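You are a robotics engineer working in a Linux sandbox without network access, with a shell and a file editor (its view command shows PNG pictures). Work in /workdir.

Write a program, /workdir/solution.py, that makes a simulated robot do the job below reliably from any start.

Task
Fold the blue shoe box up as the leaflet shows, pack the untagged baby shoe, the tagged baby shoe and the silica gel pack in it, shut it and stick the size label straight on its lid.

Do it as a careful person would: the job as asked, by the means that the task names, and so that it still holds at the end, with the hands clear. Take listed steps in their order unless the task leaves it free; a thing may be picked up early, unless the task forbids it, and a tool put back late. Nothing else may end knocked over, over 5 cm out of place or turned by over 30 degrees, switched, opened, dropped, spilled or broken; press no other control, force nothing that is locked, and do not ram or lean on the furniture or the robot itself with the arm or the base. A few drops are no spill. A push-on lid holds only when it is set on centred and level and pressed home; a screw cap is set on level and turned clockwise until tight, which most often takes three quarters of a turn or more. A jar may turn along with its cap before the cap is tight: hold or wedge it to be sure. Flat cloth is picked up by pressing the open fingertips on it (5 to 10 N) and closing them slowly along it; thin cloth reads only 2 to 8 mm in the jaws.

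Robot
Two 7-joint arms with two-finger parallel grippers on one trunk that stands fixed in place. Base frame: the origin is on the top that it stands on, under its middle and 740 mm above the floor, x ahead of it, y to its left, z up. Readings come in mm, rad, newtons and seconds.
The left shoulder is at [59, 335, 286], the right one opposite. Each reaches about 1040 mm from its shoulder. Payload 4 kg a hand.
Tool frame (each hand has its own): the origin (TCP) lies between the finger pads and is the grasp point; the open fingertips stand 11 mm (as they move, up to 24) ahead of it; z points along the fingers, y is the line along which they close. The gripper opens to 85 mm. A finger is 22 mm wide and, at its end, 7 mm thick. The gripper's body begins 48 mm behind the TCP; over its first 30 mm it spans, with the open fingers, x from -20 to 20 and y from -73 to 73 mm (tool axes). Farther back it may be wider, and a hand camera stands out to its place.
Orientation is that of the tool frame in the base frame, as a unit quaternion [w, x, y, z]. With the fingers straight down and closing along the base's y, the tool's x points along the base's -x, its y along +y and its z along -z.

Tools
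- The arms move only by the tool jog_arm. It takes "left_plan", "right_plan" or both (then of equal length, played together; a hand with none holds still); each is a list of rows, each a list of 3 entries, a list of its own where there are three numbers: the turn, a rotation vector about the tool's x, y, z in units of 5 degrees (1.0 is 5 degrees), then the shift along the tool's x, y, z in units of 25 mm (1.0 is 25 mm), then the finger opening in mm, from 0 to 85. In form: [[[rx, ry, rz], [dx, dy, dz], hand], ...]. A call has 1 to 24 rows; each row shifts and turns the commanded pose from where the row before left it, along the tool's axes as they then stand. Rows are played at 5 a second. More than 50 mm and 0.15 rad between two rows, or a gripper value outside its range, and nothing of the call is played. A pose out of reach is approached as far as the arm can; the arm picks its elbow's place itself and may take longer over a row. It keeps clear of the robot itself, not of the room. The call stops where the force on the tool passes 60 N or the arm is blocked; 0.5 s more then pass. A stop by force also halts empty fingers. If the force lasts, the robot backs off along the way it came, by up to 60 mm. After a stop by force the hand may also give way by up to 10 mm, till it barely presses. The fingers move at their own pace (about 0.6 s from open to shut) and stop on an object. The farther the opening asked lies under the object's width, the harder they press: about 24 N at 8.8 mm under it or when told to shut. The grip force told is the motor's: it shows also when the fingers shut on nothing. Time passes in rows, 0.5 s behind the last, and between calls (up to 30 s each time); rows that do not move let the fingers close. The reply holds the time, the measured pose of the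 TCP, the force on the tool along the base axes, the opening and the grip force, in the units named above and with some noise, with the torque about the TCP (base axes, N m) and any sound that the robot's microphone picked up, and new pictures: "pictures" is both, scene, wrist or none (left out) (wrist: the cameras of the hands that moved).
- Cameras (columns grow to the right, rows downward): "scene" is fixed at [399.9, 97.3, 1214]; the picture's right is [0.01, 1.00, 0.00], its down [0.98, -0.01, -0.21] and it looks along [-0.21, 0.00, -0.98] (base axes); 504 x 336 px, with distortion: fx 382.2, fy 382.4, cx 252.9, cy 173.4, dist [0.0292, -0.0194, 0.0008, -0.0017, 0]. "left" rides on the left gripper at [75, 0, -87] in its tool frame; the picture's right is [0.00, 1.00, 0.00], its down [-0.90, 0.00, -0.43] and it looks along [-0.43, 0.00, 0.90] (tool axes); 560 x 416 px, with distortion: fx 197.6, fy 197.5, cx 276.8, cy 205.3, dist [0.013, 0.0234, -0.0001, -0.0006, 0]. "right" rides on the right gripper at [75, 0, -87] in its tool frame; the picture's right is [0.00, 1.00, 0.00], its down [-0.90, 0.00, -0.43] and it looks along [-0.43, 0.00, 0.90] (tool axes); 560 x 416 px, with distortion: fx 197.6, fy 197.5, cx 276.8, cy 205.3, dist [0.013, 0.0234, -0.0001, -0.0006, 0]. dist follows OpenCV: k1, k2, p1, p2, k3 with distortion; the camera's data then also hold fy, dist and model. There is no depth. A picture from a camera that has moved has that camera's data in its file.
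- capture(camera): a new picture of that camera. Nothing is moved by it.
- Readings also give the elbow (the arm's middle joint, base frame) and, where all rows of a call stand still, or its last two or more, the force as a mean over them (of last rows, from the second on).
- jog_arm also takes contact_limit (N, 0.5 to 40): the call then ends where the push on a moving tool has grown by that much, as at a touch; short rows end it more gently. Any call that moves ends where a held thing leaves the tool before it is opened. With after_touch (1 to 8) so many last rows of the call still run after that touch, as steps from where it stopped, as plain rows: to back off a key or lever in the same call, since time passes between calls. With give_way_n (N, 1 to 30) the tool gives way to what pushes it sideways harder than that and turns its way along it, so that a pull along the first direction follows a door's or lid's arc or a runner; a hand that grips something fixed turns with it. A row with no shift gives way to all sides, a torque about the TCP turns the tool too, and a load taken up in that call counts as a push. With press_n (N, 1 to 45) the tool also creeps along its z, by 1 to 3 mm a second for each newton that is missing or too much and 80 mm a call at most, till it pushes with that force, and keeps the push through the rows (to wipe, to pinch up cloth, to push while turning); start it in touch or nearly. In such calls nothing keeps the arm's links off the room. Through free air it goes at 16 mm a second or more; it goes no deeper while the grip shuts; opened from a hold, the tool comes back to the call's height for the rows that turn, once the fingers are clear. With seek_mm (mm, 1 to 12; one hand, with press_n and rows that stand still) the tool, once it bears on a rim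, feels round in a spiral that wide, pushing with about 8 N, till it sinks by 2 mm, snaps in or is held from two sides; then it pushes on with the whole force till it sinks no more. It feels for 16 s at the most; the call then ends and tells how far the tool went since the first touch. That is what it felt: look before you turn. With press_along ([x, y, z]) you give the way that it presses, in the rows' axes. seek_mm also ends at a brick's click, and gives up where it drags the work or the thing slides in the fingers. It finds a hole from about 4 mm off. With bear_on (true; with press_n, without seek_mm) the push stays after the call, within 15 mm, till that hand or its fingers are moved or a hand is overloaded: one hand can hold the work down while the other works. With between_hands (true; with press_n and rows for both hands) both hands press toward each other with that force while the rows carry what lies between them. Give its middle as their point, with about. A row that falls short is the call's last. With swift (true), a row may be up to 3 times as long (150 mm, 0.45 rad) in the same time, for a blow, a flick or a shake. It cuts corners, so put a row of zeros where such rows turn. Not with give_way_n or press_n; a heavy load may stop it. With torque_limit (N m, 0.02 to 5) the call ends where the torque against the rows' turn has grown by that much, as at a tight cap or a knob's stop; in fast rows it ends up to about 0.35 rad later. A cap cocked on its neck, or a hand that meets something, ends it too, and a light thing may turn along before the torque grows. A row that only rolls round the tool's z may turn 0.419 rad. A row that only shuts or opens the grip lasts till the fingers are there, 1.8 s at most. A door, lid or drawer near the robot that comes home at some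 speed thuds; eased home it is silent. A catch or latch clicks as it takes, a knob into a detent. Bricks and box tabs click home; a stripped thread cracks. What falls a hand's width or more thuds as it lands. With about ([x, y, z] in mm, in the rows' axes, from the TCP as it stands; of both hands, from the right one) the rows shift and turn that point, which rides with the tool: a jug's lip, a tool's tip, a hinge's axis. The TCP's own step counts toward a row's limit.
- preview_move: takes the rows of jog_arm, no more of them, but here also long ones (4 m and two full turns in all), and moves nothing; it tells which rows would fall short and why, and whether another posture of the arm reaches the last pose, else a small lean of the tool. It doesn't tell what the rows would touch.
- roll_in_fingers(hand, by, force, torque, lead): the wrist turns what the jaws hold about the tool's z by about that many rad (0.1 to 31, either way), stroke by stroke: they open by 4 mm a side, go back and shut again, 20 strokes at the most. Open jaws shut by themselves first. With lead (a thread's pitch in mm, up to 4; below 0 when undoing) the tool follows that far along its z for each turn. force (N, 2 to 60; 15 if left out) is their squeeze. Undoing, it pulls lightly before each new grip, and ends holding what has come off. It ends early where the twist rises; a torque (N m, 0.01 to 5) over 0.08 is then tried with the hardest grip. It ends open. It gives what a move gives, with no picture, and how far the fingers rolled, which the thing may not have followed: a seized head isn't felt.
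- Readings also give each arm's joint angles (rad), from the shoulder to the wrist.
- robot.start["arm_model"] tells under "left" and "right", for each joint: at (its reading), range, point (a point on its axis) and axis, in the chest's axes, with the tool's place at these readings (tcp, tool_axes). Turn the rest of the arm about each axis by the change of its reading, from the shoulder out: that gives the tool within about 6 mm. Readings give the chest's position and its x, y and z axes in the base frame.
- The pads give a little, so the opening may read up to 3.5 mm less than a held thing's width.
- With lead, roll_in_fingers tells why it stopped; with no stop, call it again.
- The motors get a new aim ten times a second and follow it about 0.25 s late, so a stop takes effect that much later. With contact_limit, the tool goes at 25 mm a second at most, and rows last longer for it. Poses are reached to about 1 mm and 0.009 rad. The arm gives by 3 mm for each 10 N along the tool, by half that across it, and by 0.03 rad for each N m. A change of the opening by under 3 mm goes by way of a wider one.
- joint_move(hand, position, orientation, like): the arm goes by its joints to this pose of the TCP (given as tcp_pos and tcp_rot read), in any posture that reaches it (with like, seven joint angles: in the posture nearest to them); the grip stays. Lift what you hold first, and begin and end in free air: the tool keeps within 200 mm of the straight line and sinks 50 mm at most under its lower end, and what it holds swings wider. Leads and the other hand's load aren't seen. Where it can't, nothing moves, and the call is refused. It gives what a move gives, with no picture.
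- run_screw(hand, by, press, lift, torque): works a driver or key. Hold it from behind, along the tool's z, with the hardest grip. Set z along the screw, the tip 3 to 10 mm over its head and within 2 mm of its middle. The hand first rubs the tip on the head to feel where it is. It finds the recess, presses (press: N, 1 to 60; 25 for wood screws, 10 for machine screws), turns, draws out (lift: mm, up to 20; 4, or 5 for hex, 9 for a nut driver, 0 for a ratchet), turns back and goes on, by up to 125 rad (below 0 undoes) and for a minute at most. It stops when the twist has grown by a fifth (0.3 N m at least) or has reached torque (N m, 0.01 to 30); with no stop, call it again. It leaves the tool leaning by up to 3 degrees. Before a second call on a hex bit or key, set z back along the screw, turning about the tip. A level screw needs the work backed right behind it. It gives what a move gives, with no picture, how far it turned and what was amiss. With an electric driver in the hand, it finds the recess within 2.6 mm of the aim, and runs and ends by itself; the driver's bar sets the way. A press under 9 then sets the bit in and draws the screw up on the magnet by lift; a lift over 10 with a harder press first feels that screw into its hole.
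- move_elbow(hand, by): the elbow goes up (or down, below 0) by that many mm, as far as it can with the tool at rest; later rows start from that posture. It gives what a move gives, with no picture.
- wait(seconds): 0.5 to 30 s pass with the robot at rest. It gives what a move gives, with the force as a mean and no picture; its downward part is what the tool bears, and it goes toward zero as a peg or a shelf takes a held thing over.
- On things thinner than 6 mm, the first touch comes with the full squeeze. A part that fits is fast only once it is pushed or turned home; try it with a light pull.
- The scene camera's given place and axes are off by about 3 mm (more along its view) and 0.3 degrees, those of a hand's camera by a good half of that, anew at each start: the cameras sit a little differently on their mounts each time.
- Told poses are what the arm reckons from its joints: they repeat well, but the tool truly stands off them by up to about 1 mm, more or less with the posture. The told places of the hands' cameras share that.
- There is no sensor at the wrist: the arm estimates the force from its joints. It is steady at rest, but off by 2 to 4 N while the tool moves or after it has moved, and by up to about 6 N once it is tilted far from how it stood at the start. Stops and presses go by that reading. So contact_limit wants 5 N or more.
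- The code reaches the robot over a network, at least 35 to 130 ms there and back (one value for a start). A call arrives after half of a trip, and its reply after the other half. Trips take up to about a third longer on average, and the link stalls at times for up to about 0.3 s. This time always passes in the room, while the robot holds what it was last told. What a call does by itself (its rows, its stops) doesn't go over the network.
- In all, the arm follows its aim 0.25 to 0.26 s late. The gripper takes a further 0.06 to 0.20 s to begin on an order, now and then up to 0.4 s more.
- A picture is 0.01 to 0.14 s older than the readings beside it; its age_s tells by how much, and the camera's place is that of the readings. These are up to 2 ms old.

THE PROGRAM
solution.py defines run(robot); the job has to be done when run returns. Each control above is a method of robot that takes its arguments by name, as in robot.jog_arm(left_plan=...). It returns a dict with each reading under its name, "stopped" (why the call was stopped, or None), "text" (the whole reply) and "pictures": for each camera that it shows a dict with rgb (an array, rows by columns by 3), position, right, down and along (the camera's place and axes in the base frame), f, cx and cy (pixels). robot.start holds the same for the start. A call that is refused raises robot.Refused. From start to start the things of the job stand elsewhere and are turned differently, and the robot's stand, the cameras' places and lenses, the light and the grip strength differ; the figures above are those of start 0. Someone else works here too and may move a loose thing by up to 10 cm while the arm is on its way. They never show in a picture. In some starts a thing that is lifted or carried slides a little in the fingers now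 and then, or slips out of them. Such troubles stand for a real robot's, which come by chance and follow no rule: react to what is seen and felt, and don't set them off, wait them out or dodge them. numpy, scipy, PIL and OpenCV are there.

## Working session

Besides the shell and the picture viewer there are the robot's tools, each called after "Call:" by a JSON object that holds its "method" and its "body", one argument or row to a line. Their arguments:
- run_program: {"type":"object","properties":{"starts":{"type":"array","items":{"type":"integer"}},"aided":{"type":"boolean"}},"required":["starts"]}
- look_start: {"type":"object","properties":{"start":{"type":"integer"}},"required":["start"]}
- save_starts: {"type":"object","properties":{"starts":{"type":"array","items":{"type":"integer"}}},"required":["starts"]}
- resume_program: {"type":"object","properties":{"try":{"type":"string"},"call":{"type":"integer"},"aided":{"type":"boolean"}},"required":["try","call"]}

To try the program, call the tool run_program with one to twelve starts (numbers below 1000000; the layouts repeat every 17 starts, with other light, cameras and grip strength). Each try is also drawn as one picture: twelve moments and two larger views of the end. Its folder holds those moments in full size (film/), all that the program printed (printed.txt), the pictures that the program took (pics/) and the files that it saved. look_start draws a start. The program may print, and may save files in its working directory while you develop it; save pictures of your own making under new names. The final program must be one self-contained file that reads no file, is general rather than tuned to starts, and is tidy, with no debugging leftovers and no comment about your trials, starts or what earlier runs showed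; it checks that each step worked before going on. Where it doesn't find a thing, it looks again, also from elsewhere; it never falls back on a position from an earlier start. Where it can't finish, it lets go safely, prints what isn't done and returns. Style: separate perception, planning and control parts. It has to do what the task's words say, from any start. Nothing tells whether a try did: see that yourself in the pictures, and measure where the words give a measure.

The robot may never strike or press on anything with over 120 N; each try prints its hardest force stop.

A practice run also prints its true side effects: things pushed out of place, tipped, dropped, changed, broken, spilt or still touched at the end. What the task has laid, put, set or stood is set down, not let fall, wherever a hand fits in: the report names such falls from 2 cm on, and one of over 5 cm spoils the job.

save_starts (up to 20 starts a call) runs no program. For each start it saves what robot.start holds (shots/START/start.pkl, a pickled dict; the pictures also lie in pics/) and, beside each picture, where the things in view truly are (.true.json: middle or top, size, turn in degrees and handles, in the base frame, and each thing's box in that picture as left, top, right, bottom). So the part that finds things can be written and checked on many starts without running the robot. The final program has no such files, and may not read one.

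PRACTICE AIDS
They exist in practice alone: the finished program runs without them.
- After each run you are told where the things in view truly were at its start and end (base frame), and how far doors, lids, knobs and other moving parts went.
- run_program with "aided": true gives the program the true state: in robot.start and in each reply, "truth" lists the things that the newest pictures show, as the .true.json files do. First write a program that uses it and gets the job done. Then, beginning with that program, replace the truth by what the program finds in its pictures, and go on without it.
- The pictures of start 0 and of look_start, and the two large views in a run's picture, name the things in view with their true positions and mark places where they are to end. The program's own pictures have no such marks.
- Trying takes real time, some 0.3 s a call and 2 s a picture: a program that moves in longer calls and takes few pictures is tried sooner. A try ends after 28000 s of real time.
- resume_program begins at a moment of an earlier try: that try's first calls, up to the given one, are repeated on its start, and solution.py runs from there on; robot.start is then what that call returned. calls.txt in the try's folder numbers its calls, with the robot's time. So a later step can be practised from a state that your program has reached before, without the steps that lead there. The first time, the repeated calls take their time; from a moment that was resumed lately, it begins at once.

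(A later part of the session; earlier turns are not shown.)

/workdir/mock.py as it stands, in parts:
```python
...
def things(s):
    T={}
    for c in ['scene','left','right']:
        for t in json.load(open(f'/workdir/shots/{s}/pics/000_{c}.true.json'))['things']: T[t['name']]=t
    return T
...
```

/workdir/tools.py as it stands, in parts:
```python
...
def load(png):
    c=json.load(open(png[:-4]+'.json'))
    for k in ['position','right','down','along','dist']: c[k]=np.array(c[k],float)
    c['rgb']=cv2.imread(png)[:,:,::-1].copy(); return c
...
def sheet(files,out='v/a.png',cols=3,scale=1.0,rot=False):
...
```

View /workdir/v/a.png

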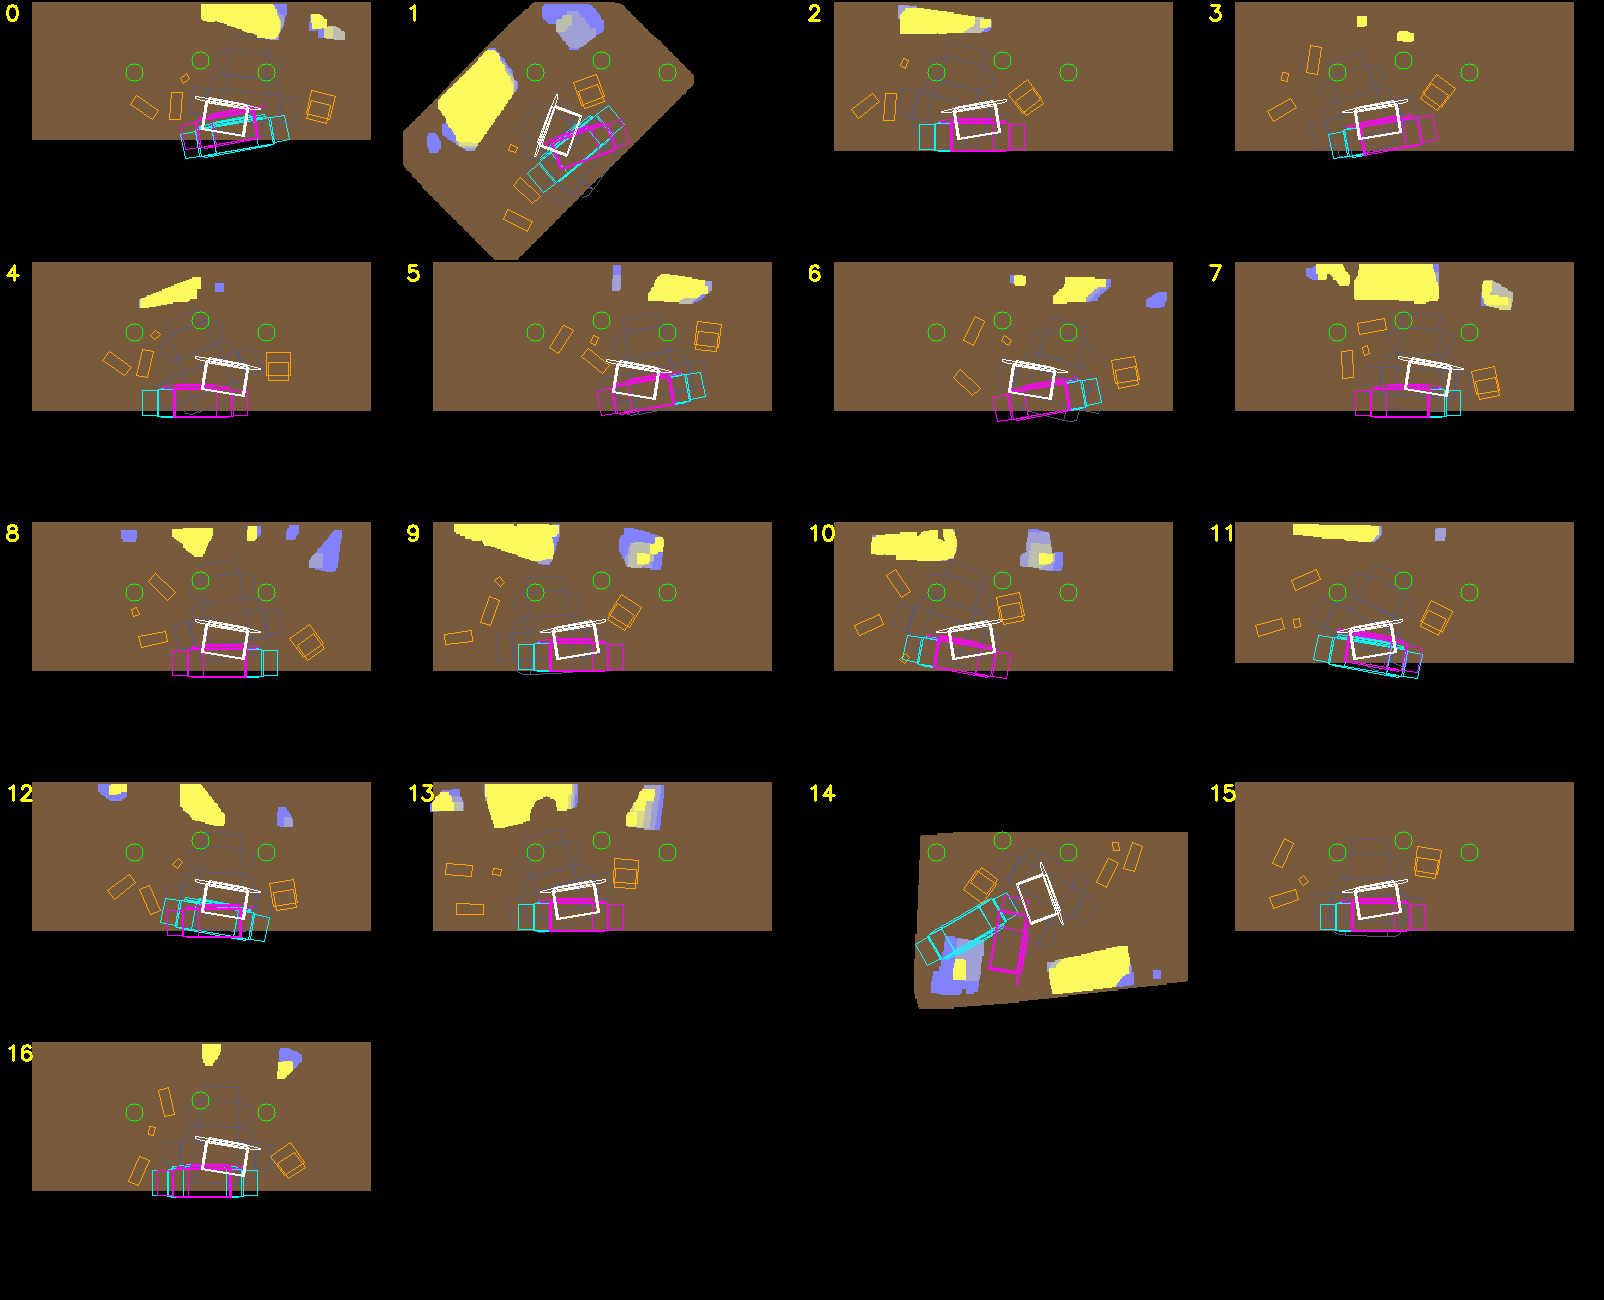

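View /workdir/start0/pics/000_scene.png

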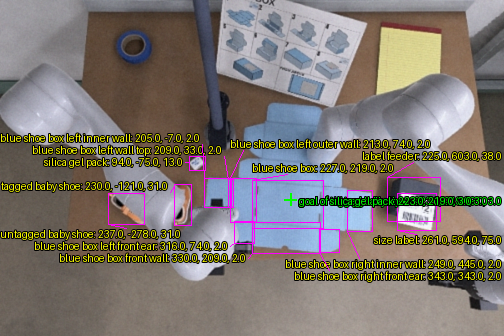

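```bash
cd /workdir; ls v | head -50; python3 - <<'E'
import json
for c in ('scene','left'):
  d=json.load(open(f'/workdir/shots/0/pics/000_{c}.true.json'))
  print(d.keys())
  for t in d['things']:
    if 'wall' not in t['name'] and 'ear' not in t['name']: print(t)
E
cat tools.py | head -70; ls runs | tail -20
```

```text
a.png
b.png
c.png
top0.png
top1.png
dict_keys(['time_s', 'things'])
{'name': 'blue shoe box', 'centre': [227.0, 219.0, 2.0], 'size': [216.0, 133.0, 3.0], 'yaw': 84.0, 'tilt': 0, 'foot_top_z': [0.0, 3.0], 'box': [252, 180, 323, 228]}
{'name': 'untagged baby shoe', 'centre': [237.0, -278.0, 31.0], 'size': [54.0, 135.0, 62.0], 'yaw': -35.0, 'tilt': 0, 'foot_top_z': [0.0, 62.0], 'box': [108, 193, 144, 224]}
{'name': 'blue shoe box inside', 'top': [223.0, 219.0, 3.0], 'size': [172.0, 106.0], 'yaw': 84.0}
{'name': 'tagged baby shoe', 'centre': [230.0, -121.0, 31.0], 'size': [54.0, 135.0, 62.0], 'yaw': 86.0, 'tilt': 0, 'foot_top_z': [0.0, 62.0], 'box': [174, 184, 191, 225]}
{'name': 'silica gel pack', 'centre': [94.0, -75.0, 13.0], 'size': [40.0, 30.0, 25.0], 'yaw': 128.0, 'tilt': 0, 'foot_top_z': [0.0, 25.0], 'box': [189, 156, 205, 170]}
{'name': 'size label', 'centre': [261.0, 594.0, 75.0], 'size': [102.0, 92.0, 0.0], 'yaw': 76.0, 'tilt': 0, 'foot_top_z': [74.0, 76.0], 'box': [397, 193, 436, 230]}
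{'name': 'shoe strap', 'centre': [223.0, -121.0, 46.0], 'handles': [[228.0, -97.0, 33.0]], 'moves': 'turns', 'axis': [1.0, -0.06, 0.0], 'pivot': [225.0, -144.0, 30.0], 'now': -0.0, 'shut_open': [0.0, 110.0]}
{'name': 'baby shoe tag', 'centre': [204.0, -120.0, 52.0], 'moves': 'turns', 'axis': [-0.45, 0.03, 0.89], 'pivot': [188.0, -119.0, 44.0], 'now': -0.0, 'shut_open': [-10.0, 30.0]}
{'name': 'label feeder', 'centre': [225.0, 603.0, 38.0], 'size': [120.0, 118.0, 75.0], 'yaw': 76.0, 'tilt': 0, 'foot_top_z': [0.0, 75.0], 'box': [387, 177, 440, 221]}
dict_keys(['time_s', 'things'])
{'name': 'blue shoe box', 'centre': [227.0, 219.0, 2.0], 'size': [216.0, 133.0, 3.0], 'yaw': 84.0, 'tilt': 0, 'foot_top_z': [0.0, 3.0], 'box': [-63, -50, 149, 72]}
{'name': 'untagged baby shoe', 'centre': [237.0, -278.0, 31.0], 'size': [54.0, 135.0, 62.0], 'yaw': -35.0, 'tilt': 0, 'foot_top_z': [0.0, 62.0]}
{'name': 'blue shoe box inside', 'top': [223.0, 219.0, 3.0], 'size': [172.0, 106.0], 'yaw': 84.0}
{'name': 'tagged baby shoe', 'centre': [230.0, -121.0, 31.0], 'size': [54.0, 135.0, 62.0], 'yaw': 86.0, 'tilt': 0, 'foot_top_z': [0.0, 62.0]}
{'name': 'silica gel pack', 'centre': [94.0, -75.0, 13.0], 'size': [40.0, 30.0, 25.0], 'yaw': 128.0, 'tilt': 0, 'foot_top_z': [0.0, 25.0]}
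{'name': 'size label', 'centre': [261.0, 594.0, 75.0], 'size': [102.0, 92.0, 0.0], 'yaw': 76.0, 'tilt': 0, 'foot_top_z': [74.0, 76.0], 'box': [268, -10, 363, 76]}
{'name': 'shoe strap', 'centre': [223.0, -121.0, 46.0], 'handles': [[228.0, -97.0, 33.0]], 'moves': 'turns', 'axis': [1.0, -0.06, 0.0], 'pivot': [225.0, -144.0, 30.0], 'now': -0.0, 'shut_open': [0.0, 110.0]}
{'name': 'baby shoe tag', 'centre': [204.0, -120.0, 52.0], 'moves': 'turns', 'axis': [-0.45, 0.03, 0.89], 'pivot': [188.0, -119.0, 44.0], 'now': -0.0, 'shut_open': [-10.0, 30.0]}
{'name': 'label feeder', 'centre': [225.0, 603.0, 38.0], 'size': [120.0, 118.0, 75.0], 'yaw': 76.0, 'tilt': 0, 'foot_top_z': [0.0, 75.0], 'box': [268, -11, 370, 56]}
import json,cv2,numpy as np,glob,pickle
def load(png):
    c=json.load(open(png[:-4]+'.json'))
    for k in ['position','right','down','along','dist']: c[k]=np.array(c[k],float)
    c['rgb']=cv2.imread(png)[:,:,::-1].copy(); return c
def project(c,P):
    d=np.asarray(P,float)-c['position']
    z=d@c['along']; x=d@c['right']/z; y=d@c['down']/z
    k1,k2,p1,p2,k3=c['dist']; r2=x*x+y*y; f=1+k1*r2+k2*r2*r2+k3*r2**3
    xd=x*f+2*p1*x*y+p2*(r2+2*x*x); yd=y*f+p1*(r2+2*y*y)+2*p2*x*y
    u=c['f']*xd+c['cx']; v=c['fy']*yd+c['cy']
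    bad=(z<=1)|(r2>5)
    return np.stack([np.where(bad,-1e4,u),np.where(bad,-1e4,v)],-1)
def rectify(c,o,ex,ey,xr,yr,s=2):
    xs=np.arange(xr[0],xr[1],1/s); ys=np.arange(yr[1],yr[0],-1/s)
    X,Y=np.meshgrid(xs,ys)
    P=np.array(o,float)+X[...,None]*np.array(ex)+Y[...,None]*np.array(ey)
    uv=project(c,P).astype(np.float32)
    return cv2.remap(c['rgb'],uv[...,0],uv[...,1],cv2.INTER_CUBIC)
def grid(im,xr,yr,s,step=20):
    im=im.copy(); ov=im.copy()
    for x in range(int(np.ceil(xr[0]/step))*step,int(xr[1]),step):
        px=int((x-xr[0])*s); cv2.line(ov,(px,0),(px,im.shape[0]),(255,0,0),1); cv2.putText(im,str(x),(px-10,10),0,0.35,(255,255,0),1)
    for y in range(int(np.ceil(yr[0]/step))*step,int(yr[1]),step):
        py=int((yr[1]-y)*s); cv2.line(ov,(0,py),(im.shape[1],py),(255,0,0),1); cv2.putText(im,str(y),(0,py+4),0,0.35,(255,255,0),1)
    return cv2.addWeighted(im,0.75,ov,0.25,0)
def save(n,im): cv2.imwrite('v/'+n+'.png',im[:,:,::-1])
def sheet(files,out='v/a.png',cols=3,scale=1.0,rot=False):
    ims=[]
    for f in files:
        im=cv2.imread(f)
        if rot and 'scene' not in f: im=cv2.rotate(im,cv2.ROTATE_180)
        im=cv2.resize(im,(int(560*scale),int(416*scale)),interpolation=cv2.INTER_AREA if scale<1 else cv2.INTER_CUBIC)
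        cv2.putText(im,f.split('/')[-1][:-4],(5,15),0,0.5,(0,0,255),2); ims.append(im)
    while len(ims)%cols: ims.append(ims[0]*0)
    cv2.imwrite(out,np.vstack([np.hstack(ims[i:i+cols]) for i in range(0,len(ims),cols)]))
052_start50
053_start50
054_start0
054_start1
054_start10
054_start11
054_start13
054_start14
054_start2
054_start3
054_start5
054_start6
054_start8
054_start9
055_start0
055_start1
055_start14
055_start26
055_start41
055_start61
```

```bash
cd /workdir; ls; ls start0 start0/pics; python3 - <<'E'
from mock import things
print(things(14)['leaflet'])
import glob
print([f for f in glob.glob('runs/00[1-4]*/pics/*.png')][:60])
E
```

```text
geo.py
lay.py
mk.py
mock.py
mounts.pkl
p
pics
ptest.py
runs
shots
show.sh
solution.py
src
start0
t1.py
t2.py
t3.py
tables.pkl
tools.py
top.py
v
start0:
pics

start0/pics:
000_left.json
000_left.png
000_right.json
000_right.png
000_scene.json
000_scene.png
{'name': 'leaflet', 'centre': [638.0, 436.0, 133.0], 'size': [420.0, 193.0, 265.0], 'yaw': -77.0, 'tilt': 0, 'foot_top_z': [0.0, 265.0], 'box': [366, 211, 625, 463]}
['runs/004_start14/pics/002_left.png', 'runs/004_start14/pics/000_scene.png', 'runs/004_start14/pics/000_left.png', 'runs/004_start14/pics/004_left.png', 'runs/004_start14/pics/000_right.png', 'runs/004_start14/pics/001_left.png', 'runs/004_start14/pics/003_left.png', 'runs/002_start14/pics/000_scene.png', 'runs/002_start14/pics/000_left.png', 'runs/002_start14/pics/000_right.png', 'runs/003_start14/pics/002_left.png', 'runs/003_start14/pics/004_right.png', 'runs/003_start14/pics/005_right.png', 'runs/003_start14/pics/000_scene.png', 'runs/003_start14/pics/000_left.png', 'runs/003_start14/pics/000_right.png', 'runs/003_start14/pics/001_left.png', 'runs/003_start14/pics/008_scene.png', 'runs/003_start14/pics/004_scene.png',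 'runs/003_start14/pics/006_right.png']
```

```bash
cd /workdir; python3 -c "
import tools,glob
tools.sheet(sorted(glob.glob('runs/004_start14/pics/00[1-4]*left.png')),cols=2,scale=1.3,rot=True)"
```

```text
(no output)
```

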